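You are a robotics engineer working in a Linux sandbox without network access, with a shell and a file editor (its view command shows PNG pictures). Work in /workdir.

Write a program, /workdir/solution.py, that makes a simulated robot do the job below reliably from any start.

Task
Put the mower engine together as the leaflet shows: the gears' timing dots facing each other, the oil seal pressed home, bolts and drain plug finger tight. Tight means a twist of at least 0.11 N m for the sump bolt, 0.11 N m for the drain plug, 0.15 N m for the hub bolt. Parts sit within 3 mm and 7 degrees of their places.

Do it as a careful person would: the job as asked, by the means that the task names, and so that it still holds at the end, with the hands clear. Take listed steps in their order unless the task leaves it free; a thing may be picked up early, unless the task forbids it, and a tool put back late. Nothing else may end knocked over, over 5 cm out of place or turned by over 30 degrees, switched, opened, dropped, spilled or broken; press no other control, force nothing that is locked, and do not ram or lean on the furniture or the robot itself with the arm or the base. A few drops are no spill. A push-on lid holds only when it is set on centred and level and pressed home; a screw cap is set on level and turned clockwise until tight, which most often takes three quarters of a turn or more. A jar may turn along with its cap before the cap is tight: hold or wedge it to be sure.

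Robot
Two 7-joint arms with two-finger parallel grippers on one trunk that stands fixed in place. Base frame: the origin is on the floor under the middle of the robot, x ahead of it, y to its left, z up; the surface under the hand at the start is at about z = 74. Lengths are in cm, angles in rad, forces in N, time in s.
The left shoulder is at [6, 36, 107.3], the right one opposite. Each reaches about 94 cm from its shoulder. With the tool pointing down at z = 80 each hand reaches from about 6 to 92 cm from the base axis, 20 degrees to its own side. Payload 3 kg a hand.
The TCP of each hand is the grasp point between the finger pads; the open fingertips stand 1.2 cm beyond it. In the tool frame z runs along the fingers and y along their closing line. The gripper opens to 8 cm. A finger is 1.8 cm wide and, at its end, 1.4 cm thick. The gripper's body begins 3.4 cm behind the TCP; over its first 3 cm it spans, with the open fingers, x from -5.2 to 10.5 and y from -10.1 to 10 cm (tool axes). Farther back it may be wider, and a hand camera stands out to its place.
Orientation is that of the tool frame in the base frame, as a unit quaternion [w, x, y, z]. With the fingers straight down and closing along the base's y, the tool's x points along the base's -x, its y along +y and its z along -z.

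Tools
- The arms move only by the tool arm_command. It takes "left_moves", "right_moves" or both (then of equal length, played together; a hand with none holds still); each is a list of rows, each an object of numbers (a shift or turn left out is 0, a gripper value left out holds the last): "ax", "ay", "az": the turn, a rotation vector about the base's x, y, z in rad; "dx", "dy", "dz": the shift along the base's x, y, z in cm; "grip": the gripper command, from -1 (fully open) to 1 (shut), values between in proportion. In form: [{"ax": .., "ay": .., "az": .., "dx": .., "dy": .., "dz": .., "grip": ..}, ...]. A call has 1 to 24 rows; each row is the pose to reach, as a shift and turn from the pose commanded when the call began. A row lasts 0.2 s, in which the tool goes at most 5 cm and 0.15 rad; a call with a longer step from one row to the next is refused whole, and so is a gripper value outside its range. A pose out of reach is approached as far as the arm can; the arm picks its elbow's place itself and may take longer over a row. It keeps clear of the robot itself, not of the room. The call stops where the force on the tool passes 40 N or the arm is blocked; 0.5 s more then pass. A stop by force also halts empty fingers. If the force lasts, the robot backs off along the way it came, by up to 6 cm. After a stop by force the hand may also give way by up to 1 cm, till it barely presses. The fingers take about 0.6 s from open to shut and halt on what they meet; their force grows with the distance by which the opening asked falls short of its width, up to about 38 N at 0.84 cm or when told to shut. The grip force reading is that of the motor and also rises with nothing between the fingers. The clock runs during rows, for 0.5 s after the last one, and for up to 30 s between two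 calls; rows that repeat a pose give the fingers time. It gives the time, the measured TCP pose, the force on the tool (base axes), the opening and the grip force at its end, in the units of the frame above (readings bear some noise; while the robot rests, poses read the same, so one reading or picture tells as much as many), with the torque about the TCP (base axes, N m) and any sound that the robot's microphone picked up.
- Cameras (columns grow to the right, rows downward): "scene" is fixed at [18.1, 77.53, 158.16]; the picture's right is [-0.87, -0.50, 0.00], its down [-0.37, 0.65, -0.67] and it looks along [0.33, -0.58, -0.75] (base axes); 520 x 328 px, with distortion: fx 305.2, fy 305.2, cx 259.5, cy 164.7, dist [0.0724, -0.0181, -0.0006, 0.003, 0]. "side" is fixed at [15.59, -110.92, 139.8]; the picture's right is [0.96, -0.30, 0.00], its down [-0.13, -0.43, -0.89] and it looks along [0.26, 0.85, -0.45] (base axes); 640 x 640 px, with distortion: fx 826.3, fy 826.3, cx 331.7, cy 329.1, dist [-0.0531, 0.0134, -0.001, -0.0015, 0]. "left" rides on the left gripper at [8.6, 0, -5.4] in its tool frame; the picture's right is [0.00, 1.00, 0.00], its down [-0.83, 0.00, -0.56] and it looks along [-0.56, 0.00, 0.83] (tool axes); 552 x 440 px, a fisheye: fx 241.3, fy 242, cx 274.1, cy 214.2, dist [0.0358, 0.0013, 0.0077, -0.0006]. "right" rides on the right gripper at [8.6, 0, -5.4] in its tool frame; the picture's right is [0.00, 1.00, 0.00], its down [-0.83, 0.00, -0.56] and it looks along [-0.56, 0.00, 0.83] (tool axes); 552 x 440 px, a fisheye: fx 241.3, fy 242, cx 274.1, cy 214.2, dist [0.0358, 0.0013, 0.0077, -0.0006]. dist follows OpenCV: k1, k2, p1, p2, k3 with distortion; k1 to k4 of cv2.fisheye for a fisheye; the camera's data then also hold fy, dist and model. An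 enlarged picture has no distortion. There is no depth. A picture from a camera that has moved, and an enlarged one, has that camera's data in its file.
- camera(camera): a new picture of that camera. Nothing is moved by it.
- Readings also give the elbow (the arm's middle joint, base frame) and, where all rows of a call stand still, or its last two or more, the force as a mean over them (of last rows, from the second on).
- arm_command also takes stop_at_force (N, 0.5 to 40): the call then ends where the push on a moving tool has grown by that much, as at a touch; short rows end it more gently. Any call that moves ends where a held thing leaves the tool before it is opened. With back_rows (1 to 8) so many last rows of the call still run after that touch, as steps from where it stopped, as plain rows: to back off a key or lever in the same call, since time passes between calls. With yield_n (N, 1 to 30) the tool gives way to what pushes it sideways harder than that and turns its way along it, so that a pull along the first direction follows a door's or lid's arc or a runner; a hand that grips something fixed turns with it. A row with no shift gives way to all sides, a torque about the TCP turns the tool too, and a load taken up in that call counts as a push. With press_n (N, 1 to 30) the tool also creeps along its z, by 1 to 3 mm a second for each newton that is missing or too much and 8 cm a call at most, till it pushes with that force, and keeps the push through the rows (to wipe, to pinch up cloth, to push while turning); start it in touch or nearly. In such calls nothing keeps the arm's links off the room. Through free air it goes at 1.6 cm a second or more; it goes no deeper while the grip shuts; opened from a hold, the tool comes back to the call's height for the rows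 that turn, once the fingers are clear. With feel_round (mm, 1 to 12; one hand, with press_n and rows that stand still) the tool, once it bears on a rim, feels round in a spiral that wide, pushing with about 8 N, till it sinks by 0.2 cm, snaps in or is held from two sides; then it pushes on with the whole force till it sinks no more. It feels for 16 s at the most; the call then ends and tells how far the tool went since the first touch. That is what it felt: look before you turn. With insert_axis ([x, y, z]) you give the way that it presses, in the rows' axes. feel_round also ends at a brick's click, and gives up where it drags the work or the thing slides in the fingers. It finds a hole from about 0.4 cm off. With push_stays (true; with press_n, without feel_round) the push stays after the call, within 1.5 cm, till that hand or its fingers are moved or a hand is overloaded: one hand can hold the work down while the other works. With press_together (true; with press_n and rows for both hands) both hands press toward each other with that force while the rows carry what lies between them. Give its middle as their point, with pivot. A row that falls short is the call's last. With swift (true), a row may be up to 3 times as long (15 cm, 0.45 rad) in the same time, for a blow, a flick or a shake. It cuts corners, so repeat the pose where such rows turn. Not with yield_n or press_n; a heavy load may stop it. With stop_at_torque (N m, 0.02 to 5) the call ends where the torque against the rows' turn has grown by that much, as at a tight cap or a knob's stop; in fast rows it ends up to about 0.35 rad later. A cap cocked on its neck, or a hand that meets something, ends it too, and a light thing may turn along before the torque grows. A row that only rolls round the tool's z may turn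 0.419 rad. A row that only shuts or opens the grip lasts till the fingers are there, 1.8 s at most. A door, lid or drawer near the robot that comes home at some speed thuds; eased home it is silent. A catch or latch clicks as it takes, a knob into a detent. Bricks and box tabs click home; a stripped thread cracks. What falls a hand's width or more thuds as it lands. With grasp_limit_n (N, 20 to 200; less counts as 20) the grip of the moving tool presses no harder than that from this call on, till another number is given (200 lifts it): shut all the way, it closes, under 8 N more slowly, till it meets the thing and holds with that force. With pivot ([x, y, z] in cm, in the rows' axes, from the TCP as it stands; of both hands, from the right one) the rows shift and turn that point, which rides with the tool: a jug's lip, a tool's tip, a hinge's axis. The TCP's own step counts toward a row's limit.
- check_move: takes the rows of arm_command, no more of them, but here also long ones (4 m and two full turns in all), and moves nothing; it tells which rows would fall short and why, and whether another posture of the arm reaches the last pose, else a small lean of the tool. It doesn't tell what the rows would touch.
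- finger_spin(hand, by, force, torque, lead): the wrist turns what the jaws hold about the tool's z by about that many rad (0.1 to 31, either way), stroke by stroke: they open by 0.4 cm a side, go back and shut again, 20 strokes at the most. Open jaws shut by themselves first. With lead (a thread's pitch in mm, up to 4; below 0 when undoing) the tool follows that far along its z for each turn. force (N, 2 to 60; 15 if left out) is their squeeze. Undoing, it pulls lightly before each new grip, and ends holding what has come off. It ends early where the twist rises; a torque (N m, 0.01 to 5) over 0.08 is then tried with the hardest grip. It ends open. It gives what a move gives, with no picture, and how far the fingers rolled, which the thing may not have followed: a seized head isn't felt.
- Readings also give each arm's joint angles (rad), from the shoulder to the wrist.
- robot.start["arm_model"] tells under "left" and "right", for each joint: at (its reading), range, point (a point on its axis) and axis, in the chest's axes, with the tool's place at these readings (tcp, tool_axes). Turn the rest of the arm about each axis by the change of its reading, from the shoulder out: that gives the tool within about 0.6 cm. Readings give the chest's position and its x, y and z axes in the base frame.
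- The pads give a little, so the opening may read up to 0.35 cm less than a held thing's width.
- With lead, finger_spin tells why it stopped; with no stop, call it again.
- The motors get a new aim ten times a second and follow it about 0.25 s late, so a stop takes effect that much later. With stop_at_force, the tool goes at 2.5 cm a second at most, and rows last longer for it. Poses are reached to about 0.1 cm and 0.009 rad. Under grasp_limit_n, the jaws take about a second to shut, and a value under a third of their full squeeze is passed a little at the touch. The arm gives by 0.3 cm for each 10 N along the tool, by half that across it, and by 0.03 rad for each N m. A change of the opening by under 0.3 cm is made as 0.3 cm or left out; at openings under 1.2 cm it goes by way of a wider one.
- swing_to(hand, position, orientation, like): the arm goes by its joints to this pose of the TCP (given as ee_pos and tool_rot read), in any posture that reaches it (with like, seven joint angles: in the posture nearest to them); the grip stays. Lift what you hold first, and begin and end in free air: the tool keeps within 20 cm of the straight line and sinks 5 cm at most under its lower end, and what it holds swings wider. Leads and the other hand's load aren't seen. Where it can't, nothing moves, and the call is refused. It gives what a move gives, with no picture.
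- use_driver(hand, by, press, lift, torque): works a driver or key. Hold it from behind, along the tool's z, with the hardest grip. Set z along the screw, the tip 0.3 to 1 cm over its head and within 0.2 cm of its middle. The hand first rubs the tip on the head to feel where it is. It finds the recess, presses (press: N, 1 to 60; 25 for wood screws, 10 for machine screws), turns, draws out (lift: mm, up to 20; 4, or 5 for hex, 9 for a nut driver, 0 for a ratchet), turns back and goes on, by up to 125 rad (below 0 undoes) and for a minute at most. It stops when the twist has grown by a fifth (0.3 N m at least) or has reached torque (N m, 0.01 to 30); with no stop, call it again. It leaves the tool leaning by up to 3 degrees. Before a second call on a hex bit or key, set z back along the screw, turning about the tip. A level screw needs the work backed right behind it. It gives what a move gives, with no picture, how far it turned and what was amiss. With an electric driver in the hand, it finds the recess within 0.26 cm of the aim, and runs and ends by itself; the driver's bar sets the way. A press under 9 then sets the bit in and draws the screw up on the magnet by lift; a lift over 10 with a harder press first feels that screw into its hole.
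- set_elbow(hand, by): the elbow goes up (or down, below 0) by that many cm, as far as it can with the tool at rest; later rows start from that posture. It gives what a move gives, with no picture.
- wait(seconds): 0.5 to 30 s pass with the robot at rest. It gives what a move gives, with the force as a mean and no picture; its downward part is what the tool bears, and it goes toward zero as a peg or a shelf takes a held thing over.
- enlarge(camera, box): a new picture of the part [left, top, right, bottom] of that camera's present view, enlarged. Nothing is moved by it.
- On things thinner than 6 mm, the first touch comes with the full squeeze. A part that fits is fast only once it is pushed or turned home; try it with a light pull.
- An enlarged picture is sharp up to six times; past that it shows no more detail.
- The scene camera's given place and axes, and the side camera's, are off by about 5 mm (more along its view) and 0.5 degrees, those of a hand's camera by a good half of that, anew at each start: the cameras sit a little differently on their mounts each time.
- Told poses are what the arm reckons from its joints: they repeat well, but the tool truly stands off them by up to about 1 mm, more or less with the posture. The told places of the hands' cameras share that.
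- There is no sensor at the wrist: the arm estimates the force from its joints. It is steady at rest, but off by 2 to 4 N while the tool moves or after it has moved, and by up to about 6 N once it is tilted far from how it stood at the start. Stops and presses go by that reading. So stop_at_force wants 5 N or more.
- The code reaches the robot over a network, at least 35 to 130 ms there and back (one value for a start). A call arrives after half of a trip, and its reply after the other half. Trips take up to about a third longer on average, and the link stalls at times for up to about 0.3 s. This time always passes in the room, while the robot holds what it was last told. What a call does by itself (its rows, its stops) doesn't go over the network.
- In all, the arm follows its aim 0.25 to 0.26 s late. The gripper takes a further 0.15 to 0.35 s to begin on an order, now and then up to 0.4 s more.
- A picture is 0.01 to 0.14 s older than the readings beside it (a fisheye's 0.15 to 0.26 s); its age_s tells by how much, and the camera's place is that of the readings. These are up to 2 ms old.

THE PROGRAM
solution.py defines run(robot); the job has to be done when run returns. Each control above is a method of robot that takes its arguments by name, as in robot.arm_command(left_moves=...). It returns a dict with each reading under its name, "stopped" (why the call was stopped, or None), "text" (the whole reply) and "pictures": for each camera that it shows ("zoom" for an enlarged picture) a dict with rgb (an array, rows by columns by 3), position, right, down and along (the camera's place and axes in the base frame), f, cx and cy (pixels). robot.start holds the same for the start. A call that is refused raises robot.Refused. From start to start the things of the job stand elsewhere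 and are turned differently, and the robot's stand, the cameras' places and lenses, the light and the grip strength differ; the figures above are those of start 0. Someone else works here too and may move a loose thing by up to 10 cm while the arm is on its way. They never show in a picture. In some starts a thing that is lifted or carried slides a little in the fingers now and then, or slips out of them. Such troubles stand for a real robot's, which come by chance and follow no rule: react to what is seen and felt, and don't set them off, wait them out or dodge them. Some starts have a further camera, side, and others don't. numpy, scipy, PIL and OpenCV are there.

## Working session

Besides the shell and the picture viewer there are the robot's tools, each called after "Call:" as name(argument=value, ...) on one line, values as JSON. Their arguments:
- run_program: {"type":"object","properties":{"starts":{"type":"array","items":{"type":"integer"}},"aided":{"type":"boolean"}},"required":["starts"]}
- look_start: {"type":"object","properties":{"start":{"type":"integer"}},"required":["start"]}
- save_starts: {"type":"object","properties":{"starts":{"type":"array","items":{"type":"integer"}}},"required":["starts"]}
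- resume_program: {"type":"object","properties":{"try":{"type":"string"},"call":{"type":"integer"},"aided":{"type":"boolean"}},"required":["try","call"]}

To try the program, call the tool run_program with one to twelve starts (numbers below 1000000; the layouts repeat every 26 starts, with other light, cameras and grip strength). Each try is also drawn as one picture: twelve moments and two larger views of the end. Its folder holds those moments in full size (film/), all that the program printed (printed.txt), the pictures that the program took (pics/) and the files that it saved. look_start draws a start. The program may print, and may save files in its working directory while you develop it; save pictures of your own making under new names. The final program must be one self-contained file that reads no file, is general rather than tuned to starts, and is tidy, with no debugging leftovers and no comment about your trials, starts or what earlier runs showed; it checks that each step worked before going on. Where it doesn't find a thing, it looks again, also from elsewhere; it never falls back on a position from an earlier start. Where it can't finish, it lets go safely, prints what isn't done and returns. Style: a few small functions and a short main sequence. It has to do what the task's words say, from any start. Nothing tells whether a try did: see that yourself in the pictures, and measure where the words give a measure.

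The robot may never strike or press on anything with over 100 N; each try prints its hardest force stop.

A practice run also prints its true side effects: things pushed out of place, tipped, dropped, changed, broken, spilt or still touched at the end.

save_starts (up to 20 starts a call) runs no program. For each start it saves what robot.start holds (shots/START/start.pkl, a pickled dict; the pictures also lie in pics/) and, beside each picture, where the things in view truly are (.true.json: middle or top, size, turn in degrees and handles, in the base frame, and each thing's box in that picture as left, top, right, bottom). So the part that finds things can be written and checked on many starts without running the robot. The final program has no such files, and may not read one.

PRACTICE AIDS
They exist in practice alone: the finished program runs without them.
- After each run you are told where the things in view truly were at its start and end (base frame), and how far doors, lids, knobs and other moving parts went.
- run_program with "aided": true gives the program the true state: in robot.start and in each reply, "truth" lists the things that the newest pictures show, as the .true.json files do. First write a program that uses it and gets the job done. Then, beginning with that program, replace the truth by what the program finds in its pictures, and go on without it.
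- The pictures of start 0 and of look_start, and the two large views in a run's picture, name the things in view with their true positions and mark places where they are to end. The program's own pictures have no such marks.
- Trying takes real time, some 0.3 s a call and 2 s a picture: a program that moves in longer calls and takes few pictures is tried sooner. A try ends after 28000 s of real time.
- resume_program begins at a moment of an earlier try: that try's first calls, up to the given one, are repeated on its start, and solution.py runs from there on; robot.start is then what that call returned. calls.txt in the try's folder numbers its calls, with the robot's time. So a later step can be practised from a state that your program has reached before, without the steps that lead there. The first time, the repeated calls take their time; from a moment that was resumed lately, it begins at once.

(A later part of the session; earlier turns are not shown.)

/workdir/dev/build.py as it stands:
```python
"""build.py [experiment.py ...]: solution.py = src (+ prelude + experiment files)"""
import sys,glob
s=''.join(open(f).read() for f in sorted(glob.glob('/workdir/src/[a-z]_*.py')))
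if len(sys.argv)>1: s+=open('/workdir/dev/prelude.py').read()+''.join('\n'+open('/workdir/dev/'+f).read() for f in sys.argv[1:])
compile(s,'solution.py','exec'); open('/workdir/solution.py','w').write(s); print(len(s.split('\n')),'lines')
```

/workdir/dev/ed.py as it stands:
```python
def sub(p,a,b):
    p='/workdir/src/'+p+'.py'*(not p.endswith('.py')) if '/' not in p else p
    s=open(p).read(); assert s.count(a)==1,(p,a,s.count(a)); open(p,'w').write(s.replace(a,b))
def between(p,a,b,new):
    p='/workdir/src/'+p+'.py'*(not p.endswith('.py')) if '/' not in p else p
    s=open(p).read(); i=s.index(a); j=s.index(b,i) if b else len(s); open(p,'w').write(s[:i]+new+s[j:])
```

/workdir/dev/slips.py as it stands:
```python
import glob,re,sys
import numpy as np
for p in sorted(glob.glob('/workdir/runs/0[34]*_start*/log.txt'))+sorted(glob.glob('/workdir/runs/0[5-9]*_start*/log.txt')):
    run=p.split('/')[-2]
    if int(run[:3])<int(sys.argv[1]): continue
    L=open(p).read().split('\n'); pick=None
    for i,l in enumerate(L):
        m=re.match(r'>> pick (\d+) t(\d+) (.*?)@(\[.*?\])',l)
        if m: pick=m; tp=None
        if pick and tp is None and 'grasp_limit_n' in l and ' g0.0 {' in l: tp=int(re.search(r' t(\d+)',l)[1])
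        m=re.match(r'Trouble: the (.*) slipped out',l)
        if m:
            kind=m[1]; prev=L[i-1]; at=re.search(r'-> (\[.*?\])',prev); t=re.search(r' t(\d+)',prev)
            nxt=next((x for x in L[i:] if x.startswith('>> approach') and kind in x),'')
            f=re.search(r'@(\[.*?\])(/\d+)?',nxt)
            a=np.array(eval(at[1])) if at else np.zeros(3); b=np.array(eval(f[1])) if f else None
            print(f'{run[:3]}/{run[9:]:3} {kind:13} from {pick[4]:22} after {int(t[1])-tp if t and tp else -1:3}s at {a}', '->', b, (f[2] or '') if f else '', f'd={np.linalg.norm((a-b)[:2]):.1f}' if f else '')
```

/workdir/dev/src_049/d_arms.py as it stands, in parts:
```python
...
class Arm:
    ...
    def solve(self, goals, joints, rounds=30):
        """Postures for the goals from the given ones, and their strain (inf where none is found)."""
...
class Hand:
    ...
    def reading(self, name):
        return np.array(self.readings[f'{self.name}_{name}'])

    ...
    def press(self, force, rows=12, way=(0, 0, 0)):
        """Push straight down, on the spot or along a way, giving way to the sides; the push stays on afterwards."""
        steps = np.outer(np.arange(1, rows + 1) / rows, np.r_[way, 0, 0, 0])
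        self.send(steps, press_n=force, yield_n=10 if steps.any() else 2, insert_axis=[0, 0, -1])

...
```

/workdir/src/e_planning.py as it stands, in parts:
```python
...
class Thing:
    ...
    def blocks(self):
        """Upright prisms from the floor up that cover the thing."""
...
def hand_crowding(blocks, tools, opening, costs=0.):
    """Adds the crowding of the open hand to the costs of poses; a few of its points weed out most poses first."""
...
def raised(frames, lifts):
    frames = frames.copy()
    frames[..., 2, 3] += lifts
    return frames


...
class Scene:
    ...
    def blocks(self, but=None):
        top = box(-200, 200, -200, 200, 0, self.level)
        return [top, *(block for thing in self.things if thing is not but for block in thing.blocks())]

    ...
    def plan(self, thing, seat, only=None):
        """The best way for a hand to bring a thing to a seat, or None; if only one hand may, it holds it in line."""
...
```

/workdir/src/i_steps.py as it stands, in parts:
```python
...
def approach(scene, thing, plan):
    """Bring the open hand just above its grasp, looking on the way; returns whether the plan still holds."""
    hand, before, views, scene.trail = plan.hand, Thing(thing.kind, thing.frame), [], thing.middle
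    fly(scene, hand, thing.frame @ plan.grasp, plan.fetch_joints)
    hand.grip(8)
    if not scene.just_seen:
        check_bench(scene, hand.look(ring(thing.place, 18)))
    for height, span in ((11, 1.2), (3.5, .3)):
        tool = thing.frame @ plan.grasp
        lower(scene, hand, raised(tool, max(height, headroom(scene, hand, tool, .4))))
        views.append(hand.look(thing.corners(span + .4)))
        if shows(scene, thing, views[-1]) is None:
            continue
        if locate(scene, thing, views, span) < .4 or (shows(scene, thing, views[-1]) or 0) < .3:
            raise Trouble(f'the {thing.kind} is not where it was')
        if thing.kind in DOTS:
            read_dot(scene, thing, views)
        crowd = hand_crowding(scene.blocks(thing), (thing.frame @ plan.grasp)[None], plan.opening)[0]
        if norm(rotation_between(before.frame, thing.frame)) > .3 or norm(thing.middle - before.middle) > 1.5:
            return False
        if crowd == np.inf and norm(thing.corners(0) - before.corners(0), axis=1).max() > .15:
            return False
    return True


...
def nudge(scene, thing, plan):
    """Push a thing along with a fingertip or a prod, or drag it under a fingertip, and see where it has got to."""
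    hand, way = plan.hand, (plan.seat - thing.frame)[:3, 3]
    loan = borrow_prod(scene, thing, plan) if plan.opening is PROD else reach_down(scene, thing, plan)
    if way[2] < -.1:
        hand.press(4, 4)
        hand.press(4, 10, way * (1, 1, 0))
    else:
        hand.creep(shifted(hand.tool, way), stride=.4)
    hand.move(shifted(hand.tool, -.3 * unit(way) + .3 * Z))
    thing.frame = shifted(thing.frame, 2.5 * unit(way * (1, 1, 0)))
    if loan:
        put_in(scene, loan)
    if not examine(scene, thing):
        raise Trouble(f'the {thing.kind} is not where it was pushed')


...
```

```bash
cd /workdir && grep -n -A14 '^>> nudge' runs/049_start59/log.txt | cut -c1-230 | grep -v '  fit_' | head -90
```

```text
510:>> nudge 430 t942 dowel@[-0.3, -6.9, 1.8] right cost 4.8 wNone o7.5 to [1.2, -8.7, 0.1]/0
511-   431 t943 arm_c r 2x[0.0, 0.0, 0.0, 0.0, 0.0, 0.0] g7.5  -> [4.65, -7.56, 10.12] side 103 tilt 56.1 F[-0.1, 0.3, 1.9] M[-0.09, -0.14, -0.14] o7.46 g0.1 w1
512-   432 t946 arm_c r 12x[0.02, -0.0, -4.69, 0.0, 0.0, 0.0] {'stop_at_force': 10.0} -> [4.66, -7.51, 5.37] side 103 tilt 56.0 F[-1.5, 2.6, 1.3] M[-0.11, -0.1, -0.29] o7.46 g0.1 w1
513-   433 t947 arm_c r 4x[0.0, 0.0, 0.0, 0.0, 0.0, 0.0] {'press_n': 4, 'yield_n': 2, 'insert_axis': [0, 0, -1]} -> [4.66, -7.54, 5.15] side 103 tilt 56.0 F[-0.5, 1.4, 1.8] M[-0.06, -0.06, -0.21] o7.46 g0.1 w1
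514-   434 t950 arm_c r 10x[1.51, -1.84, -0.0, 0.0, 0.0, 0.0] {'press_n': 4, 'yield_n': 10, 'insert_axis': [0, 0, -1]} -> [6.17, -9.42, 4.54] side 103 tilt 56.1 F[-0.2, 1.7, -0.3] M[-0.04, -0.04, -0.06] o7.46 g0.1 w1
515-   435 t951 arm_c r 3x[-0.19, 0.23, 0.37, 0.0, 0.0, 0.0]  -> [5.95, -9.13, 4.87] side 103 tilt 56.0 F[-0.6, 0.5, 0.8] M[-0.01, -0.01, -0.13] o7.46 g0.1 w1
516-   436 t954 arm_c r 12x[0.0, 0.0, 29.12, 0.0, 0.0, 0.0]  -> [5.93, -9.13, 34.06] side 103 tilt 56.0 F[1.2, -0.4, 0.9] M[0.01, -0.12, -0.05] o7.46 g0.1 w1
517-   437 t956 swing r   -> [-1.7, -3.6, 33.99] side 120 tilt 14.9 F[1.6, 1.3, -0.4] M[-0.27, 0.0, -0.24] o7.46 g0.1 dq 0.02 q [0.281, 0.353, 0.052, 1.573, 0.25, 1.276, 1.299] w1
518-   438 t958 arm_c r 5x[0.0, 0.0, -7.0, 0.0, 0.0, 0.0] g8.0  -> [-1.75, -3.59, 26.98] side 120 tilt 15.0 F[1.3, 1.9, -1.0] M[-0.18, 0.09, 0.08] o7.97 g0.0 w1
519-   440 t960 arm_c r 6x[0.0, 0.0, 7.0, 0.0, 0.0, 0.0]  -> [-1.7, -3.62, 34.01] side 120 tilt 14.9 F[1.1, -0.3, -0.4] M[0.03, 0.02, -0.09] o7.97 g0.0 w1
520-   441 t961 swing r   -> [-1.86, -26.24, 33.97] side 120 tilt 15.1 F[1.3, 1.1, 0.5] M[-0.07, 0.22, 0.01] o7.97 g0.0 dq 0.01 q [-0.035, 0.239, 0.01, 1.717, 0.23, 1.328, 0.951] w1
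521-   442 t962 arm_c r 5x[0.0, 0.0, -7.0, 0.0, 0.0, 0.0] g8.0  -> [-1.78, -26.12, 27.01] side 120 tilt 14.9 F[-0.1, 0.9, 2.3] M[-0.09, 0.1, 0.02] o7.97 g0.0 w1
522-EXAMINE 443 dowel@[1.3, -8.8, 1.8] -> dowel@[-0.3, -6.8, 1.8] score 0.91 halo 0.00 
523->> approach 443 t962 dowel@[-0.3, -6.8, 1.8] right cost 4.9 wNone o7.5 to [1.2, -8.8, 0.1]/0
524-   444 t980 arm_c r 6x[0.0, 0.0, 6.99, 0.0, 0.0, 0.0]  -> [-1.75, -26.11, 34.01] side 120 tilt 14.9 F[0.2, 1.5, 0.8] M[-0.35, -0.11, -0.19] o7.97 g0.1 w6
--
532:>> nudge 452 t988 dowel@[-0.3, -6.9, 1.9] right cost 4.9 wNone o7.5 to [1.2, -8.8, 0.1]/0
533-   453 t989 arm_c r 2x[0.0, 0.0, 0.0, 0.0, 0.0, 0.0] g7.5  -> [4.51, -7.25, 10.35] side 102 tilt 53.5 F[-0.3, 0.4, -1.3] M[0.19, -0.01, -0.1] o7.46 g0.1 w1
534-   454 t992 arm_c r 12x[0.0, 0.01, -4.93, 0.0, 0.0, 0.0] {'stop_at_force': 10.0} -> [4.51, -7.23, 5.39] side 102 tilt 53.5 F[-0.1, 0.5, 2.9] M[-0.19, -0.06, -0.16] o7.46 g0.0 w1
535-   455 t993 arm_c r 4x[0.0, 0.0, 0.0, 0.0, 0.0, 0.0] {'press_n': 4, 'yield_n': 2, 'insert_axis': [0, 0, -1]} -> [4.5, -7.25, 5.29] side 102 tilt 53.5 F[-1.2, 1.8, 2.2] M[-0.2, -0.11, -0.22] o7.46 g0.0 w1
536-   456 t996 arm_c r 10x[1.52, -1.96, -0.0, 0.0, 0.0, 0.0] {'press_n': 4, 'yield_n': 10, 'insert_axis': [0, 0, -1]} -> [5.99, -9.23, 4.49] side 102 tilt 53.5 F[0.2, 0.7, 0.8] M[-0.09, -0.06, 0.04] o7.46 g0.0 w1
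537-   457 t997 arm_c r 3x[-0.18, 0.23, 0.37, 0.0, 0.0, 0.0]  -> [5.85, -8.95, 4.9] side 102 tilt 53.5 F[-0.9, 1.4, 1.3] M[-0.17, -0.23, -0.12] o7.46 g0.1 w0
538-   458 t1000 arm_c r 12x[0.0, 0.0, 29.08, 0.0, 0.0, 0.0]  -> [5.85, -8.97, 34.01] side 102 tilt 53.4 F[-0.4, 0.2, 1.2] M[-0.04, -0.19, -0.18] o7.46 g0.1 w1
539-   459 t1002 swing r   -> [-5.83, -12.35, 33.99] side 150 tilt 15.0 F[-0.2, 0.6, -0.3] M[0.09, 0.02, 0.04] o7.46 g0.0 dq 0.03 q [0.19, 0.222, 0.04, 1.73, 0.176, 1.382, 0.707] w1
540-   460 t1004 arm_c r 5x[0.0, 0.0, -7.0, 0.0, 0.0, 0.0] g8.0  -> [-5.78, -12.35, 26.99] side 150 tilt 15.1 F[-0.9, 0.6, -1.0] M[0.06, 0.01, 0.07] o7.97 g0.1 w1
541-   462 t1006 arm_c r 6x[0.0, 0.0, 7.01, 0.0, 0.0, 0.0]  -> [-5.74, -12.36, 33.97] side 150 tilt 14.9 F[1.8, 2.9, -0.7] M[-0.33, 0.12, -0.03] o7.97 g0.0 w1
542-   463 t1008 swing r   -> [8.46, -6.29, 33.99] side 120 tilt 0.2 F[-1.0, 0.6, 0.0] M[-0.43, -0.21, 0.09] o7.97 g0.0 dq 0.04 q [0.333, 0.665, -0.038, 1.075, 0.028, 1.401, 1.349] w1
543-   464 t1009 arm_c r 5x[3.61, 1.16, -7.0, 0.0, 0.0, 0.0] g8.0  -> [12.09, -5.15, 26.99] side 120 tilt 0.3 F[0.0, 1.0, -0.8] M[-0.15, 0.05, 0.06] o7.97 g0.1 w1
544-EXAMINE 465 dowel@[1.2, -8.9, 1.9] -> dowel@[0.3, -7.4, 1.1]/90 score 0.37 halo 0.01 
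545-Trouble: the dowel is not where it was pushed.
546->> withdraw 465 t1009
--
621:>> nudge 529 t1185 dowel@[-0.3, -6.9, 1.8] right cost 7.5 wNone o7.5 to [0.8, -8.8, 0.1]/0
622-   530 t1186 arm_c r 2x[0.0, 0.0, 0.0, 0.0, 0.0, 0.0] g7.5  -> [4.5, -7.86, 10.23] side 106 tilt 57.5 F[-0.2, 3.7, 0.7] M[-0.27, -0.08, -0.19] o7.46 g0.1 w1
623-   531 t1189 arm_c r 11x[0.01, -0.0, -4.42, 0.0, 0.0, 0.0] {'stop_at_force': 10.0} -> [4.54, -7.88, 5.79] side 106 tilt 57.5 F[1.9, 1.3, 1.0] M[0.11, 0.18, -0.09] o7.46 g0.0 w1
624-   532 t1190 arm_c r 4x[0.0, 0.0, 0.0, 0.0, 0.0, 0.0] {'press_n': 4, 'yield_n': 2, 'insert_axis': [0, 0, -1]} -> [4.53, -7.88, 5.46] side 106 tilt 57.6 F[-1.3, 1.3, 2.0] M[-0.04, 0.0, -0.42] o7.46 g0.0 w1
625-   533 t1193 arm_c r 10x[1.04, -1.95, -0.0, 0.0, 0.0, 0.0] {'press_n': 4, 'yield_n': 10, 'insert_axis': [0, 0, -1]} -> [5.53, -9.87, 4.97] side 106 tilt 57.5 F[0.0, 0.6, 1.2] M[-0.03, -0.06, -0.4] o7.46 g0.0 w1
626-   534 t1194 arm_c r 3x[-0.14, 0.26, 0.37, 0.0, 0.0, 0.0]  -> [5.43, -9.6, 5.32] side 106 tilt 57.5 F[-0.5, -0.1, 0.9] M[0.0, -0.13, -0.45] o7.46 g0.1 w1
627-   535 t1197 arm_c r 11x[0.0, 0.0, 28.65, 0.0, 0.0, 0.0]  -> [5.38, -9.62, 33.89] side 105 tilt 57.5 F[0.8, -0.5, 0.3] M[0.16, 0.17, -0.2] o7.46 g0.1 w1
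628-   536 t1199 swing r   -> [-10.39, -22.55, 34.0] side 90 tilt 14.9 F[1.6, 0.5, 0.5] M[-0.13, 0.13, 0.0] o7.46 g0.0 dq 0.09 q [-0.021, -0.094, 0.061, 2.169, 0.304, 1.072, 1.464] w1
629-   537 t1201 arm_c r 5x[0.0, 0.0, -7.0, 0.0, 0.0, 0.0] g8.0  -> [-10.37, -22.57, 26.99] side 90 tilt 15.0 F[2.7, 1.5, -2.0] M[-0.16, 0.31, 0.27] o7.97 g0.0 w1
630-   539 t1203 arm_c r 6x[0.0, 0.0, 6.97, 0.0, 0.0, 0.0]  -> [-10.34, -22.53, 33.99] side 90 tilt 15.0 F[1.0, 1.1, 0.9] M[-0.14, 0.04, -0.1] o7.97 g0.0 w1
631-   540 t1205 swing r   -> [9.6, -10.15, 33.99] side 90 tilt 14.9 F[1.0, 0.5, -0.4] M[-0.1, -0.03, -0.02] o7.97 g0.1 dq 0.01 q [0.25, 0.611, -0.084, 1.19, 0.314, 1.307, 1.676] w1
632-   541 t1207 arm_c r 5x[2.57, 0.67, -7.0, 0.0, 0.0, 0.0] g8.0  -> [12.11, -9.54, 26.97] side 90 tilt 15.0 F[1.5, 1.2, -1.0] M[0.04, -0.03, 0.05] o7.97 g0.1 w1
633-EXAMINE 542 dowel@[0.9, -9.1, 1.8] -> dowel@[-0.3, -6.8, 1.8] score 0.91 halo 0.00 
634->> approach 542 t1207 dowel@[-0.3, -6.8, 1.8] right cost 6.4 wNone o7.5 to [1.3, -8.9, 0.1]/0
635-   543 t1227 arm_c r 6x[0.0, 0.0, 7.01, 0.0, 0.0, 0.0]  -> [12.14, -9.59, 33.93] side 90 tilt 14.9 F[-0.3, 2.2, 0.2] M[-0.14, -0.04, 0.09] o7.97 g0.1 w7
--
643:>> nudge 551 t1235 dowel@[-0.3, -6.9, 1.8] right cost 6.4 wNone o7.5 to [1.3, -8.9, 0.1]/0
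644-   552 t1237 arm_c r 2x[0.0, 0.0, 0.0, 0.0, 0.0, 0.0] g7.5  -> [4.49, -7.74, 10.16] side 102 tilt 56.6 F[0.1, 1.4, 1.5] M[0.1, -0.14, -0.15] o7.46 g0.1 w1
645-   553 t1240 arm_c r 12x[-0.0, 0.0, -4.7, 0.0, 0.0, 0.0] {'stop_at_force': 10.0} -> [4.54, -7.73, 5.47] side 102 tilt 56.6 F[-0.4, 2.2, 2.4] M[-0.08, -0.16, -0.27] o7.46 g0.0 w1
646-   554 t1241 arm_c r 4x[0.0, 0.0, 0.0, 0.0, 0.0, 0.0] {'press_n': 4, 'yield_n': 2, 'insert_axis': [0, 0, -1]} -> [4.52, -7.73, 5.26] side 102 tilt 56.6 F[0.5, 0.8, 1.7] M[0.02, -0.12, -0.17] o7.46 g0.1 w1
647-   555 t1244 arm_c r 10x[1.56, -2.03, -0.0, 0.0, 0.0, 0.0] {'press_n': 4, 'yield_n': 10, 'insert_axis': [0, 0, -1]} -> [6.08, -9.77, 4.36] side 102 tilt 56.6 F[0.7, 1.7, 0.0] M[-0.04, -0.14, -0.06] o7.46 g0.0 w1
648-   556 t1245 arm_c r 3x[-0.18, 0.23, 0.36, 0.0, 0.0, 0.0]  -> [5.91, -9.5, 4.75] side 102 tilt 56.6 F[-1.1, -0.1, 1.6] M[0.01, -0.35, -0.27] o7.46 g0.1 w1
649-   557 t1248 arm_c r 12x[0.0, 0.0, 29.2, 0.0, 0.0, 0.0]  -> [5.86, -9.54, 34.01] side 102 tilt 56.8 F[0.4, 1.6, 1.1] M[-0.23, 0.09, -0.23] o7.46 g0.1 w1
650-   558 t1250 swing r   -> [-8.34, -14.86, 33.94] side 120 tilt 15.1 F[1.5, 2.4, 0.9] M[-0.24, 0.15, -0.02] o7.46 g0.1 dq 0.12 q [0.056, 0.066, 0.124, 1.96, 0.257, 1.216, 1.122] w1
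651-   559 t1251 arm_c r 5x[0.0, 0.0, -7.0, 0.0, 0.0, 0.0] g8.0  -> [-8.32, -14.91, 26.93] side 120 tilt 15.1 F[-0.5, 1.4, 1.2] M[-0.02, -0.07, 0.08] o7.97 g0.0 w1
652-   561 t1254 arm_c r 6x[0.0, 0.0, 7.06, 0.0, 0.0, 0.0]  -> [-8.29, -14.88, 34.07] side 120 tilt 15.0 F[0.2, 1.3, -0.2] M[-0.06, -0.1, -0.08] o7.97 g0.1 w1
653-   562 t1256 swing r   -> [8.76, -7.27, 33.97] side 120 tilt 15.0 F[1.1, -0.8, -1.0] M[0.03, -0.05, 0.08] o7.97 g0.1 dq 0.00 q [0.394, 0.616, -0.054, 1.183, -0.237, 1.307, 1.459] w1
654-   563 t1257 arm_c r 5x[3.85, 1.18, -7.0, 0.0, 0.0, 0.0] g8.0  -> [12.59, -6.07, 26.99] side 120 tilt 15.1 F[0.5, 0.9, 0.9] M[-0.08, -0.02, 0.04] o7.97 g0.2 w1
655-EXAMINE 564 dowel@[1.2, -8.9, 1.8] -> dowel@[2.9, -7.4, 0.2]/89 score 0.61 halo 0.00 
656->> approach 564 t1257 dowel@[2.9, -7.4, 0.2]/89 right cost 11.8 wNone o7.5 to [3.3, -11.1, -0.3]/89
657-   565 t1275 arm_c r 6x[0.0, 0.0, 6.99, 0.0, 0.0, 0.0]  -> [12.59, -6.06, 34.04] side 120 tilt 15.0 F[1.4, 0.2, -2.0] M[-0.04, 0.23, 0.06] o7.97 g0.1 w6
--
667:>> nudge 573 t1285 dowel@[2.9, -7.4, 0.2]/89 right cost 11.8 wNone o7.5 to [3.3, -11.1, -0.3]/89
668-   574 t1286 arm_c r 2x[0.0, 0.0, 0.0, 0.0, 0.0, 0.0] g7.5  -> [-0.8, -10.48, 5.93] side 119 tilt 29.6 F[0.9, 1.0, 1.5] M[-0.01, -0.02, 0.04] o7.46 g0.0 w1
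669-   575 t1289 arm_c r 10x[-0.53, 0.76, -3.46, -0.02, -0.0, -0.19] {'stop_at_force': 10.0} -> [-1.3, -9.7, 2.47] side 108 tilt 28.3 F[0.2, 2.8, 0.9] M[-0.14, 0.06, 0.1] o7.46 g0.0 w1
670-   576 t1290 arm_c r 4x[0.0, 0.0, 0.0, 0.0, 0.0, 0.0] {'press_n': 4, 'yield_n': 2, 'insert_axis': [0, 0, -1]} -> [-1.3, -9.69, 2.1] side 108 tilt 28.3 F[0.5, 2.3, 0.3] M[-0.01, 0.07, 0.15] o7.46 g0.1 w1
671-   577 t1293 arm_c r 10x[0.4, -2.47, -0.0, 0.0, 0.0, 0.0] {'press_n': 4, 'yield_n': 10, 'insert_axis': [0, 0, -1]} -> [-0.89, -11.97, 1.46] side 108 tilt 28.6 F[-1.3, 6.1, 4.4] M[0.1, 0.22, -0.07] o7.46 g0.0 w1
672-   578 t1294 arm_c r 3x[-0.05, 0.29, 0.35, 0.0, 0.0, 0.0]  -> [-0.94, -11.89, 1.64] side 108 tilt 28.4 F[-1.0, 0.9, -0.2] M[0.08, -0.1, -0.05] o7.46 g0.0 w1
673-   579 t1298 arm_c r 12x[0.0, 0.0, 32.35, 0.0, 0.0, 0.0]  -> [-0.95, -11.89, 34.02] side 108 tilt 28.3 F[-0.1, 1.3, -0.5] M[0.12, -0.1, -0.03] o7.46 g0.2 w1
674-   580 t1299 swing r   -> [-0.53, -7.73, 33.99] side 150 tilt 0.2 F[0.2, 0.4, 0.9] M[-0.11, -0.13, -0.27] o7.46 g0.0 dq 0.02 q [0.314, 0.311, 0.019, 1.628, -0.005, 1.204, 0.86] w1
675-   581 t1300 arm_c r 5x[0.0, 0.0, -7.0, 0.0, 0.0, 0.0] g8.0  -> [-0.47, -7.69, 27.0] side 150 tilt 0.2 F[1.4, -1.1, -1.4] M[0.0, 0.14, 0.11] o7.97 g0.1 w1
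676-   583 t1303 arm_c r 6x[0.0, 0.0, 6.97, 0.0, 0.0, 0.0]  -> [-0.52, -7.71, 33.99] side 150 tilt 0.2 F[-0.1, 0.5, -0.3] M[-0.24, 0.04, -0.13] o7.97 g0.1 w1
677-   584 t1304 swing r   -> [6.74, -28.93, 33.95] side 120 tilt 15.1 F[1.7, 1.4, -1.8] M[0.01, 0.19, -0.07] o7.97 g0.1 dq 0.02 q [-0.077, 0.555, 0.019, 1.243, 0.209, 1.492, 0.958] w1
678-   585 t1306 arm_c r 5x[0.0, 0.0, -7.0, 0.0, 0.0, 0.0] g8.0  -> [6.78, -28.94, 26.96] side 120 tilt 14.9 F[0.5, 2.7, 0.0] M[-0.47, -0.03, 0.08] o7.97 g0.0 w1
679-EXAMINE 586 dowel@[3.3, -9.9, 0.2]/89 -> dowel@[-0.3, -6.8, 1.8] score 0.90 halo 0.00 
680->> approach 586 t1306 dowel@[-0.3, -6.8, 1.8] right cost 6.8 wNone o7.5 to [0.5, -9.3, 0.1]/0
681-   587 t1326 arm_c r 6x[0.0, 0.0, 7.01, 0.0, 0.0, 0.0]  -> [6.8, -28.87, 34.0] side 120 tilt 14.8 F[-0.3, 0.4, -0.6] M[0.16, -0.01, -0.04] o7.97 g0.0 w7
--
689:>> nudge 595 t1334 dowel@[-0.3, -6.9, 1.8] right cost 6.8 wNone o7.5 to [0.5, -9.3, 0.1]/0
690-   596 t1335 arm_c r 2x[0.0, 0.0, 0.0, 0.0, 0.0, 0.0] g7.5  -> [4.46, -7.35, 10.36] side 100 tilt 49.4 F[0.2, 2.2, 1.1] M[-0.16, -0.16, -0.1] o7.46 g0.1 w1
691-   597 t1338 arm_c r 13x[0.01, -0.0, -5.0, 0.0, 0.0, 0.0] {'stop_at_force': 10.0} -> [4.48, -7.32, 5.38] side 100 tilt 49.4 F[-0.3, 3.4, -1.0] M[0.2, -0.16, -0.22] o7.46 g0.0 w1
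692-   598 t1340 arm_c r 4x[0.0, 0.0, 0.0, 0.0, 0.0, 0.0] {'press_n': 4, 'yield_n': 2, 'insert_axis': [0, 0, -1]} -> [4.48, -7.33, 5.0] side 100 tilt 49.4 F[0.3, 1.0, 4.8] M[0.19, 0.11, -0.12] o7.46 g0.4 w1
693-   599 t1342 arm_c r 10x[0.76, -2.42, -0.0, 0.0, 0.0, 0.0] {'press_n': 4, 'yield_n': 10, 'insert_axis': [0, 0, -1]} -> [5.25, -9.78, 4.24] side 100 tilt 49.4 F[1.4, 0.0, 1.4] M[0.0, 0.06, -0.27] o7.46 g0.0 w2
694-   600 t1343 arm_c r 3x[-0.09, 0.28, 0.36, 0.0, 0.0, 0.0]  -> [5.19, -9.56, 4.58] side 100 tilt 49.4 F[-0.2, 0.4, -0.5] M[0.16, -0.12, -0.46] o7.46 g0.0 w1
695-   601 t1347 arm_c r 12x[0.0, 0.0, 29.38, 0.0, 0.0, 0.0]  -> [5.19, -9.53, 34.04] side 100 tilt 49.2 F[-1.2, 0.2, 1.2] M[0.08, -0.1, -0.24] o7.46 g0.1 w1
696-   602 t1348 swing r   -> [-7.36, -8.78, 34.0] side 120 tilt 14.9 F[-0.4, 2.3, -0.7] M[-0.02, -0.16, 0.03] o7.46 g0.0 dq 0.03 q [0.237, 0.133, 0.042, 1.874, 0.264, 1.21, 1.229] w1
697-   603 t1350 arm_c r 5x[0.0, 0.0, -7.0, 0.0, 0.0, 0.0] g8.0  -> [-7.34, -8.81, 26.92] side 120 tilt 14.9 F[0.2, 1.5, 1.4] M[-0.14, -0.12, 0.05] o7.97 g0.0 w1
698-   605 t1352 arm_c r 6x[0.0, 0.0, 7.08, 0.0, 0.0, 0.0]  -> [-7.34, -8.79, 34.06] side 120 tilt 14.9 F[-0.7, 0.8, 0.3] M[-0.1, -0.07, 0.06] o7.97 g0.0 w1
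```

```bash
cd /workdir && dev/e <<'EOF'
from ed import *
sub('i_steps', '''        hand.press(4, 4)
        hand.press(4, 10, way * (1, 1, 0))''', '''        hand.press(7, 8)
        hand.press(6, 10, way * (1, 1, 0))''')
sub('i_steps', '''        crowd = hand_crowding(scene.blocks(thing), (thing.frame @ plan.grasp)[None], plan.opening)[0]
''', '''        tools = (thing.frame @ plan.grasp)[None]
        strain = hand.arm.solve(raised(tools, 3.5), hand.reading('joint angles')[None])[1]
        crowd = hand_crowding(scene.blocks(thing), tools, plan.opening, strain)[0]
''')
EOF
python3 dev/slips.py 40 2>&1 | tail -70
```

```text
040/12  sump bolt     from [-2.1, -14.1, 0.7]     after   1s at [ -2.52 -16.71   3.52] -> [ 14.6 -11.1   0.7]  d=18.0
043/0   gasket        from [9.7, -28.9, 1.3]      after   4s at [ 14.49 -18.74  10.99] -> None  
043/12  dowel         from [-17.6, -22.6, 1.2]    after   6s at [-5.16 -5.12 21.61] -> [-13.3  -2.8   1.2]  d=8.5
045/32  sump bolt     from [-7.6, -13.3, 0.7]     after   7s at [-14.04  -3.52  14.13] -> [-11.9  -6.8   0.7] /84 d=3.9
046/11  seal          from [-12.3, 6.8, 0.6]      after   1s at [-13.53   5.95   4.05] -> [-12.7   6.7   0.4]  d=1.1
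046/38  sump bolt     from [-2.1, -14.1, 0.7]     after   2s at [ -2.38 -16.96   3.39] -> [ -2.6 -11.4   0.7] /84 d=5.6
047/13  sump bolt     from [-10.9, -26.3, 0.7]    after  11s at [  5.23 -27.05   8.41] -> [ -0.7 -25.4   0.6] /83 d=6.2
047/14  washer        from [-13.5, -21.3, 1.6]    after   3s at [-13.52 -20.94   8.16] -> [-18.1 -20.3   0.1]  d=4.6
047/14  washer        from [-18.0, -20.4, 0.1]    after  23s at [11.6  -6.13 17.19] -> [11.4 -6.3  0.1]  d=0.3
047/15  washer        from [-13.5, -21.3, 1.4]    after   9s at [ -8.31 -16.37  11.58] -> [ -9.3 -14.8   0.8] /24 d=1.9
047/15  dowel         from [-13.3, 2.9, 1.3]      after  19s at [ -3.19 -12.86  14.44] -> [ -2.3 -13.1   0.5] /90 d=0.9
047/15  dowel         from [13.9, 64.4, 1.4]      after   2s at [13.93 64.28  5.47] -> None  
047/18  crank gear    from [4.5, 48.1, 1.1]       after   2s at [ 4.83 48.13  5.68] -> [ 4.5 48.   1. ]  d=0.4
047/18  spool         from [19.1, -3.0, 0.7]      after  18s at [13.94  1.67 16.9 ] -> [18.6 -5.5  0.8] /108 d=8.6
047/18  hub bolt      from [-1.5, -44.5, 0.9]     after  12s at [  8.61 -31.98   5.24] -> [  8.1 -32.9   0.9] /74 d=1.1
047/18  hub bolt      from [22.0, -34.2, 0.9]     after  20s at [ 11.39 -10.78  18.18] -> [ 4.5 -7.   2.3] /180 d=7.9
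048/43  dowel         from [-15.7, -15.9, 1.2]    after  28s at [-1.25 12.8  12.86] -> [-14.1  -3.2   1.3]  d=20.5
048/43  sump bolt     from [2.5, -8.9, 1.0]       after   4s at [ 2.67 -9.78  8.76] -> [  2.6 -10.4   0.6] /84 d=0.6
048/43  hub bolt      from [21.4, -23.0, 0.9]     after   2s at [ 20.82 -24.99   4.07] -> [ 21.6 -22.9   0.9] /74 d=2.2
049/39  washer        from [-13.5, -21.2, 1.5]    after   4s at [-13.47 -20.95  12.45] -> [-12.  -21.6   1.3] /42 d=1.6
049/39  gasket        from [9.8, -29.0, 1.3]      after   2s at [ 14.79 -25.69   6.36] -> [ 10.1 -29.6   1.3]  d=6.1
049/39  sump bolt     from [-17.8, -16.9, 0.6]    after  32s at [-0.72 16.73 16.16] -> [-11.1 -42.2   0.7] /83 d=59.8
049/39  sump bolt     from [19.9, -22.1, 0.7]     after   3s at [ 20.18 -21.79   7.3 ] -> [ 20.  -23.4   0.6] /83 d=1.6
049/39  hub           from [19.9, 17.1, 1.5]      after   5s at [18.09 13.88 10.1 ] -> [17.9 13.6  1.6]  d=0.3
049/40  camshaft      from [21.0, 32.1, 4.0]      after   3s at [20.98 31.94 11.99] -> [19.6 33.5  2.7] /56 d=2.1
049/40  governor gear from [19.5, 0.2, 1.1]       after  39s at [-9.61  6.47 16.37] -> [-18.4   6.9   1. ]  d=8.8
049/40  sump bolt     from [-11.9, 22.0, 0.7]     after  17s at [-15.19   5.34  19.29] -> [ 8.1 -5.7  0.4] /90 d=25.8
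049/42  sump bolt     from [-17.9, -16.1, 0.6]    after   2s at [-17.47 -15.96   3.67] -> [-17.4 -17.4   0.6] /83 d=1.4
049/44  sump bolt     from [-9.3, -32.9, 0.7]     after   6s at [ -7.97 -30.96   8.69] -> [-10.  -33.8   0.6] /83 d=3.5
049/44  sump bolt     from [-9.2, -36.1, 0.7]     after   3s at [-10.13 -34.94   8.86] -> [-12.1 -43.    0.7] /84 d=8.3
049/45  crank gear    from [20.7, 30.7, 1.1]      after   9s at [19.25 30.22 10.56] -> [20.5 23.6  1.1]  d=6.7
049/45  governor gear from [17.6, 9.1, 1.2]       after   4s at [17.64  9.05 11.28] -> [17.6  9.   1.1]  d=0.1
049/45  hub bolt      from [-5.6, -11.6, 0.9]     after  12s at [  8.12 -19.86   7.41] -> [ 10.3 -23.9   0.9] /74 d=4.6
049/59  dowel         from [-12.0, 20.1, 1.2]     after   7s at [-8.21 14.9  11.59] -> [-9.7 17.   0.5] /90 d=2.6
049/59  sump bolt     from [-12.1, 21.8, 0.7]     after   3s at [-11.89  21.44   5.94] -> [-12.   22.1   0.7] /83 d=0.7
```

```bash
cd /workdir && cat src/g_survey.py src/h_recognise.py | head -500 | cut -c1-200 | head -260
```

```text
# --------------------------------------------------------------------------------------- survey

def station(scene, hands, eye, points, tilts=(0, 15), height=CRUISE):
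    """Bring a camera to about above eye, facing the points; returns the hand that got there most easily."""
    options, blocks = [], scene.blocks()
    for hand in hands:
        ways = grid(tilts, range(0, 360, 30), (0, 7, 14))
        back = unit(hand.arm.shoulder[:2] + (45, 0) - eye[:2])
        tools = np.array([pose(axes=turn(rad(yaw) * Z) @ turn(rad(tilt) * Y)) @ DOWN for tilt, yaw, _ in ways])
        tools[:, :2, 3] = eye[:2] + ways[:, 2:] * back - (tools @ hand.camera)[:, :2, 3]
        tools[:, 2, 3] = scene.level + height
        framed = np.array([hand.framed(hand.view_from(tool).pixels(points)).mean() for tool in tools])
        costs = hand_crowding(blocks, raised(tools, -3), 8, 10 * (1 - framed) + ways[:, 2] / 4)
        costs, joints = scene.reach(hand, tools, costs, blocks)
        costs += .3 * abs(joints - hand.reading('joint angles')).max(1)
        k = costs.argmin()
        options.append((costs[k] + .8 * (abs(hand.tool[1, 3]) > 55), hand, tools[k], joints[k]))
    cost, hand, tool, joints = min(options, key=lambda option: option[0])
    if cost == np.inf:
        raise Trouble('no hand can look there')
    fly(scene, hand, tool, joints)
    if height < CRUISE or hand.opening < 7.5:
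        hand.move(tool, grip=8)
    return hand


def vantage(scene, hands, eye, points, *ways):
    return station(scene, hands, eye, points, *ways).look(points)


def peek(scene, thing, shun=None):
    """Station a hand for a slanting view of a thing, from a side where little hides it and far from shun."""
    eyes, points = ring(thing.middle + 26 * Z, 13), thing.corners(0)[::3] + .1 * Z
    hidden = [np.any([model.hides(carry(inv(frame), points), carry(inv(frame), eye))
                      for model, frame in scene.screens(thing)], 0).mean() for eye in eyes]
    costs = 10 * np.array(hidden) + norm(eyes[:, :2] - (45, 0), axis=1) / 20 + scene.whim(len(eyes)) / 2
    costs += 0 if shun is None else np.maximum(0, 20 - norm((eyes - shun)[:, :2], axis=1)) / 2
    return station(scene, scene.hands, eyes[costs.argmin()], thing.corners(2.5), (0, 15, -15), 27)


def ring(middle, radius):
    return middle + radius * spins(12)[:, :3, 0]


def spot_case(views):
    """The bench frame, roughly: the crankcase stands on the largest patch of yellow."""
    xs, ys = np.arange(20, 100, .5), np.arange(-55, 55, .5)
    spots, yellow = grid(xs, ys, [BENCH_LEVEL]), 0
    for view in views:
        red, green, blue = view.sample(view.pixels(spots).reshape(len(xs), -1, 2)).reshape(-1, 3).T
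        yellow += (green - blue > np.maximum(.27 * green, 2.5 * abs(red - green))) & view.sees(spots)
    mass = cv2.GaussianBlur(cv2.blur(np.minimum(yellow, 1).astype('f4').reshape(len(xs), -1), (44, 39)), (0, 0), 6)
    frames = [flat(*spots[mass.argmax()], yaw) @ flat(*-PLATE.middle) for yaw in np.linspace(-.3, .3, 11)]
    frame = likeliest(CASE, views, frames, grid(*[np.linspace(-9, 9, 55)] * 2, (-1, 0, 1)), .33, pull=.005)
    return refine(CASE, views, frame, (.5, .5, .5, 0, 0, .03), .5)


def find_case(scene):
    views = [hand.look() for hand in scene.hands]
    for y in (0, -25, 25, None):
        frame, share = spot_case(views)
        if share > .45:
            return frame
        if y is not None:
            views = [station(scene, scene.hands, np.array([45, y]), ring(np.array([55, y, BENCH_LEVEL]), 20)).look()]
    raise Trouble('the engine is not in sight')


def fit_mount(views, bench):
    """The bench frame from pictures of the crankcase from several sides; corrects the views' mount."""
    shifts, rows, seen = grid(*[np.linspace(-1.8, 1.8, 25)] * 2, np.linspace(-1.5, 1.5, 5)), [.3 * np.eye(6)[3:]], [0 * Z]
    for view in views:
        frame = likeliest(CASE, [view], [bench], shifts, .2, pull=.01)
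        frame, share = refine(CASE, [view], frame, (.3, .3, .5, 0, 0, .02), .3)
        rows.append(3 * share ** 2 * np.c_[np.eye(3), -view.told[:3, :3]])
        seen.append(3 * share ** 2 * (frame - bench)[:3, 3])
    shift, mount = np.linalg.lstsq(np.concatenate(rows), np.concatenate(seen))[0].reshape(2, 3)
    for view in views:
        view.set_mount(view.mount + np.r_[mount, 0, 0, 0])
    frame, share = refine(CASE, views, shifted(bench, shift), (.5, .5, .5, 0, 0, .02, .3, .3, .5, .008, .008, .008), .3)
    if share < .5:
        raise Trouble('the engine does not show clearly')
    return frame


def pad_offset(view, tool, opening):
    """How far from their true place the camera sees the dark faces of the finger pads."""
    pads = Model([box(side * (opening / 2 + .066), side * (opening / 2 + 1.005), -.5, 1, 0, .75, seen='top')
                  for side in (-1, 1)], .05)
    frame = tool @ pose(axes=np.c_[Y, Z, X])
    near = likeliest(pads, [view], [frame], grid(*[np.linspace(-.4, .4, 17)] * 3), .05, pull=.1)
    seen, share = refine(pads, [view], near, (.2, .2, .2), .12)
    return (seen - frame)[:3, 3] * (share > .6)


def calibrate(scene):
    """Correct the cameras' mounts by the crankcase and the fingers; gives the bench frame and the pictures."""
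    frames, pictures, middle = [], [], carry(scene.bench, ENGINE_MIDDLE)
    for hand in scene.hands:
        views = [vantage(scene, [hand], middle + aside, ring(middle, 11), [tilt], 27)
                 for aside, tilt in (((-17, 0, 0), -10), ((0, 13, 0), 0), ((-2, 0, 0), 35), ((0, -13, 0), 0))]
        frame, whole = fit_mount(views, scene.bench), hand.look()
        for _ in range(5):
            offset = pad_offset(View(whole.lens, views[0].mount), hand.tool, hand.opening)
            views[0].mount[:3] -= offset @ whole.told[:3, :3]
            frame = refine(CASE, views, frame, (.2, .2, .2, 0, 0, .005, 0, 0, 0, .005, .005, .005), .2)[0]
        hand.mount = views[0].mount
        frames.append(frame)
        pictures += views
    return flat(*np.mean(frames, 0)[:3, 3], heading(np.mean(frames, 0)[:3, 0])), pictures


def overview(scene):
    """Pictures of the whole work area; after setbacks from other places, and close round the engine too."""
    spots = [(x, y, 0) for y, xs in ((-33, (-4, 16)), (-8, (16, -4)), (16, (-4, 16)), (41, (16, -4))) for x in xs]
    eyes = np.array(spots) * (1.6, 1.2, 0) - (7.6, 0, 0) + np.clip(3 * (scene.whim((8, 3)) - scene.whim((8, 3))), -7, 7)
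    ways = [(eye, ring(spot, 20), (0, 15), CRUISE) for eye, spot in zip(carry(scene.bench, eyes), carry(scene.bench, spots))]
    if scene.setbacks:
        middle = carry(scene.bench, ENGINE_MIDDLE)
        ways[4:4] = [(eye, ring(middle - 4 * Z, 12), (0, 15), 27) for eye in ring(middle, 10)[scene.setbacks % 3::3]]
    views = []
    for way in ways:
        with contextlib.suppress(Trouble):
            views.append(vantage(scene, scene.hands, *way))
    return views


# ---------------------------------------------------------------------------------- recognition

GREY = (.01, .03)
HUES = {'strainer': (.165, .35), 'washer': (.16, .33), 'sump bolt': (.11, .44), 'spool': (.28, .42),
        'seal': (.265, .12), 'hub': (.61, 0), 'governor gear': (-.245, -.24), 'camshaft': (.064, .167),
        'gasket': (.4, .05)}
HOLDERS = {'washer': [(-13.5, -21.3, 1.4)], 'gasket': [(9.7, -29, 1.2)], 'drain plug': [(-5.97, -37.3, 3.53)],
           'camshaft': [(9, 31.2, .4)]}
ROLLERS = (*THREADED, 'dowel', 'strainer', 'spool')
REVERSIBLE = ('strainer', 'washer', 'dowel', 'seal', 'pulley')
CASE_PIECES = Model([prism for prism in CASE.prisms if prism is not PLATE]), Model([PLATE])
LEAFLET = Model([box(k, 26.4 - k, -21, 21, 0, min(26.6, 2 * k + 2), seen='') for k in range(13)])


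def chart(scene, step):
    """A grid of spots over the bench top."""
    xs, ys = np.arange(-24, 52, step), np.arange(-54, 74, step)
    return carry(scene.bench, grid(xs, ys, [0])).reshape(len(xs), len(ys), 3)


def gather(views, images, points):
    """The pictures' values at the points, one layer for each view; nan where a view doesn't tell."""
    values = np.full((len(views), *points.shape[:-1]), np.nan, 'f4')
    for layer, view, image in zip(values, views, images):
        pixels = view.pixels(points)
        inside = view.covers(pixels)
        u, v = (pixels[inside] + .5).astype(int).T
        layer[inside] = image[v, u]
    return values


def average(values, axis=0, least=1):
    return np.nansum(values, axis) / np.maximum(np.isfinite(values).sum(axis), least)


def widened(mask, cells):
    size = 2 * math.ceil(cells) + 1
    return cv2.dilate(mask.astype('u1'), cv2.getStructuringElement(cv2.MORPH_ELLIPSE, (size, size))) > 0


def flesh(model, frame):
    """Some points of a resting model that show its own colour from above."""
    if tilt_of(frame) > .6 and model.radius < 1.2:
        return carry(frame, grid((-.15, .15), (-.15, .15), np.linspace(.3, model.height - .3, 8)))
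    points = np.concatenate([rim - out * min(prism.wall or prism.radius, .7) / 2 + prism.high * Z
                             for prism in model.prisms for rim, out in [next(Prism.outlines(prism, .5))]])
    points = points[~model.hides(points + .2 * Z, 500 * Z)] - .05 * Z
    return carry(frame, points[::1 + len(points) // 50])


def resting_poses(kind):
    """The ways that a part may rest, with its middle above the origin."""
    model = MODELS[kind]
    ways = [(np.eye(4), 60 if model.radius > 5 else 1)] * (kind not in THREADED)
    ways += [(model.tipped(model.rests[1]), 30)] if kind in ROLLERS else []
    for frame, count in ways:
        yield spins(count) @ shifted(frame, -carry(frame, model.height / 2 * Z) * [1, 1, 0])


def halo(thing, views, tints):
    """How much the surroundings of a thing have its colour."""
    screens = [(thing.model, thing.frame)]
    return average(np.concatenate([tint[view.outlined(screens, .8) & ~view.outlined(screens, .35)]
                                   for view, tint in zip(views, tints)]))


def tint_of(kind, view, screens, margin=0):
    """How well the pixels have a part's colour; nan on and round the hand and the known things of like colour."""
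    tint = view.likeness(HUES.get(kind, GREY))
    tint = np.maximum(tint, view.likeness(GREY)) if kind == 'camshaft' else tint
    covered, unknown = view.outlined(view.screens, .3), np.zeros(tint.shape, bool)
    pieces = [(piece, frame) for model, frame in screens for piece in (CASE_PIECES if model is CASE else [model])]
    for model, frame in sorted(pieces, key=lambda piece: -piece[1][2, 3] - piece[0].height):
        shown = view.outlined([(model, frame)], .1) & ~covered
        if model is LEAFLET or tint[shown].sum() > .25 * shown.sum():
            unknown |= view.outlined([(model, frame)], margin) if margin else shown
        covered |= shown
    return np.where(unknown | view.outlined(view.screens, .3), np.nan, tint)


def colour_misfit(view, tint, point, reach, chance):
    """A function that tells how far sets of points are from just covering the tinted pixels near a point."""
    scale, tinted = view.scale(point), cv2.blur(np.nan_to_num(tint).astype('f4'), (3, 3)) > .45
    away = cv2.distanceTransform((~tinted).astype('u1'), cv2.DIST_L2, 3) / scale
    away = np.log1p(np.minimum(away, np.where(np.isnan(tint), .25, 6)) / .1)
    blob = np.argwhere(tinted)[:, ::-1]
    blob = blob[norm(blob - view.pixels(point), axis=1) < reach * scale]
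    blob = chance.choice(blob, 40).astype('f4') if len(blob) else np.zeros((1, 2), 'f4')

    def misfit(points):
        pixels = view.pixels(points).astype('f4')
        left_out = np.sqrt(abs(((pixels ** 2).sum(-1)[..., None] - 2 * pixels @ blob.T).min(1) + (blob ** 2).sum(1)))
        return (np.nan_to_num(gather([view], [away], points)[0], nan=1.25).mean(1)
                + np.log1p(np.maximum(np.minimum(left_out / scale / reach, 1) - .04, 0) / .04).mean(1))

    return misfit


def fill_colour(thing, views, tints, chance, count=240):
    """Clearly different frames in which a thing covers just the tinted pixels, and the measure of misfit."""
    model, big = thing.model, thing.model.radius > 5
    centre, skin = model.height / 2 * Z, model.skin(model.radius / 12)
    skin = chance.choice(skin[model.distance(skin) > -.02], 100)
    reach = norm(skin - centre, axis=1).max() + 1.5
    misfits = [colour_misfit(view, tint, thing.middle, reach, chance) for view, tint in zip(views, tints)]

    def misfit(frames):
        return np.mean([each(spread(frames, skin)) for each in misfits], 0)

    frames, costs = np.tile(pose(thing.middle), (count, 1, 1)), np.full(count, np.inf)
    frames[:, :3, :3] = turn(chance.normal(0, .25 if big else 9, (count, 3)) * (1, 1, 0)) @ spins(count)[:, :3, :3]
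    for step in np.geomspace(.5, .02, 80):
        tried, (shifts, turns) = frames.copy(), chance.normal(0, step, (2, count, 3)) * (chance.random((2, count, 1)) < .6)
        tried[:, :3, 3] += (1.5 + model.radius / 2) * shifts
        tried[:, :3, :3] = turn(turns) @ tried[:, :3, :3]
        new = misfit(tried @ pose(-centre)) + 9 * big * (tried[:, 2, 2] < .5)
        frames[new < costs], costs = tried[new < costs], np.minimum(new, costs)
    chosen = []
    for frame in frames[costs.argsort()[:150]] @ pose(-centre):
        if len(chosen) < 4 and all(abs(frame[:3, 2] @ other[:3, 2]) < .93 or big and frame[:3, 0] @ other[:3, 0] < .95
                                   for other in chosen):
            chosen.append(frame)
    return chosen, misfit


def guesses(scene, thing, views, frames):
    """The frames, also end for end, and the best fit of each way of resting near the first one and near the thing."""
    model, centre, rested = thing.model, thing.model.height / 2 * Z, []
    if model.radius > 5:
        return frames
    for tilt, (near, span) in itertools.product(model.rests, ((Thing(thing.kind, frames[0]), 8), (thing, 18))):
```

```bash
cd /workdir && python3 dev/build.py full.py && dev/r dev/dry.py 13,7 2>&1 | tail -15
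```

```text
2528 lines
13 ['gasket: cost 6.1', 'sump bolt: shift 5.4 83>83', 'sump bolt: shift 3.3 84>84', 'seal: cost 6.8'] 34s
7 ['crank gear: cost 6.6', 'spool: shift hub 1.2 0>0, nudge 3.3 [-0.6  0.8] o0', 'gasket: cost 6.4', 'sump bolt: shift 4.3 83>83', 'sump bolt: shift 2.4 84>84', 'sump bolt: nudge 9.4 [-0.1  1. ] oshut on the head of a sump bolt, nudge 5.5 [-0.4  0.9] oshut on the head of a sump bolt, shift 3.7 84>84', 'hub bolt: shift 4.7 74>74'] 180s
```

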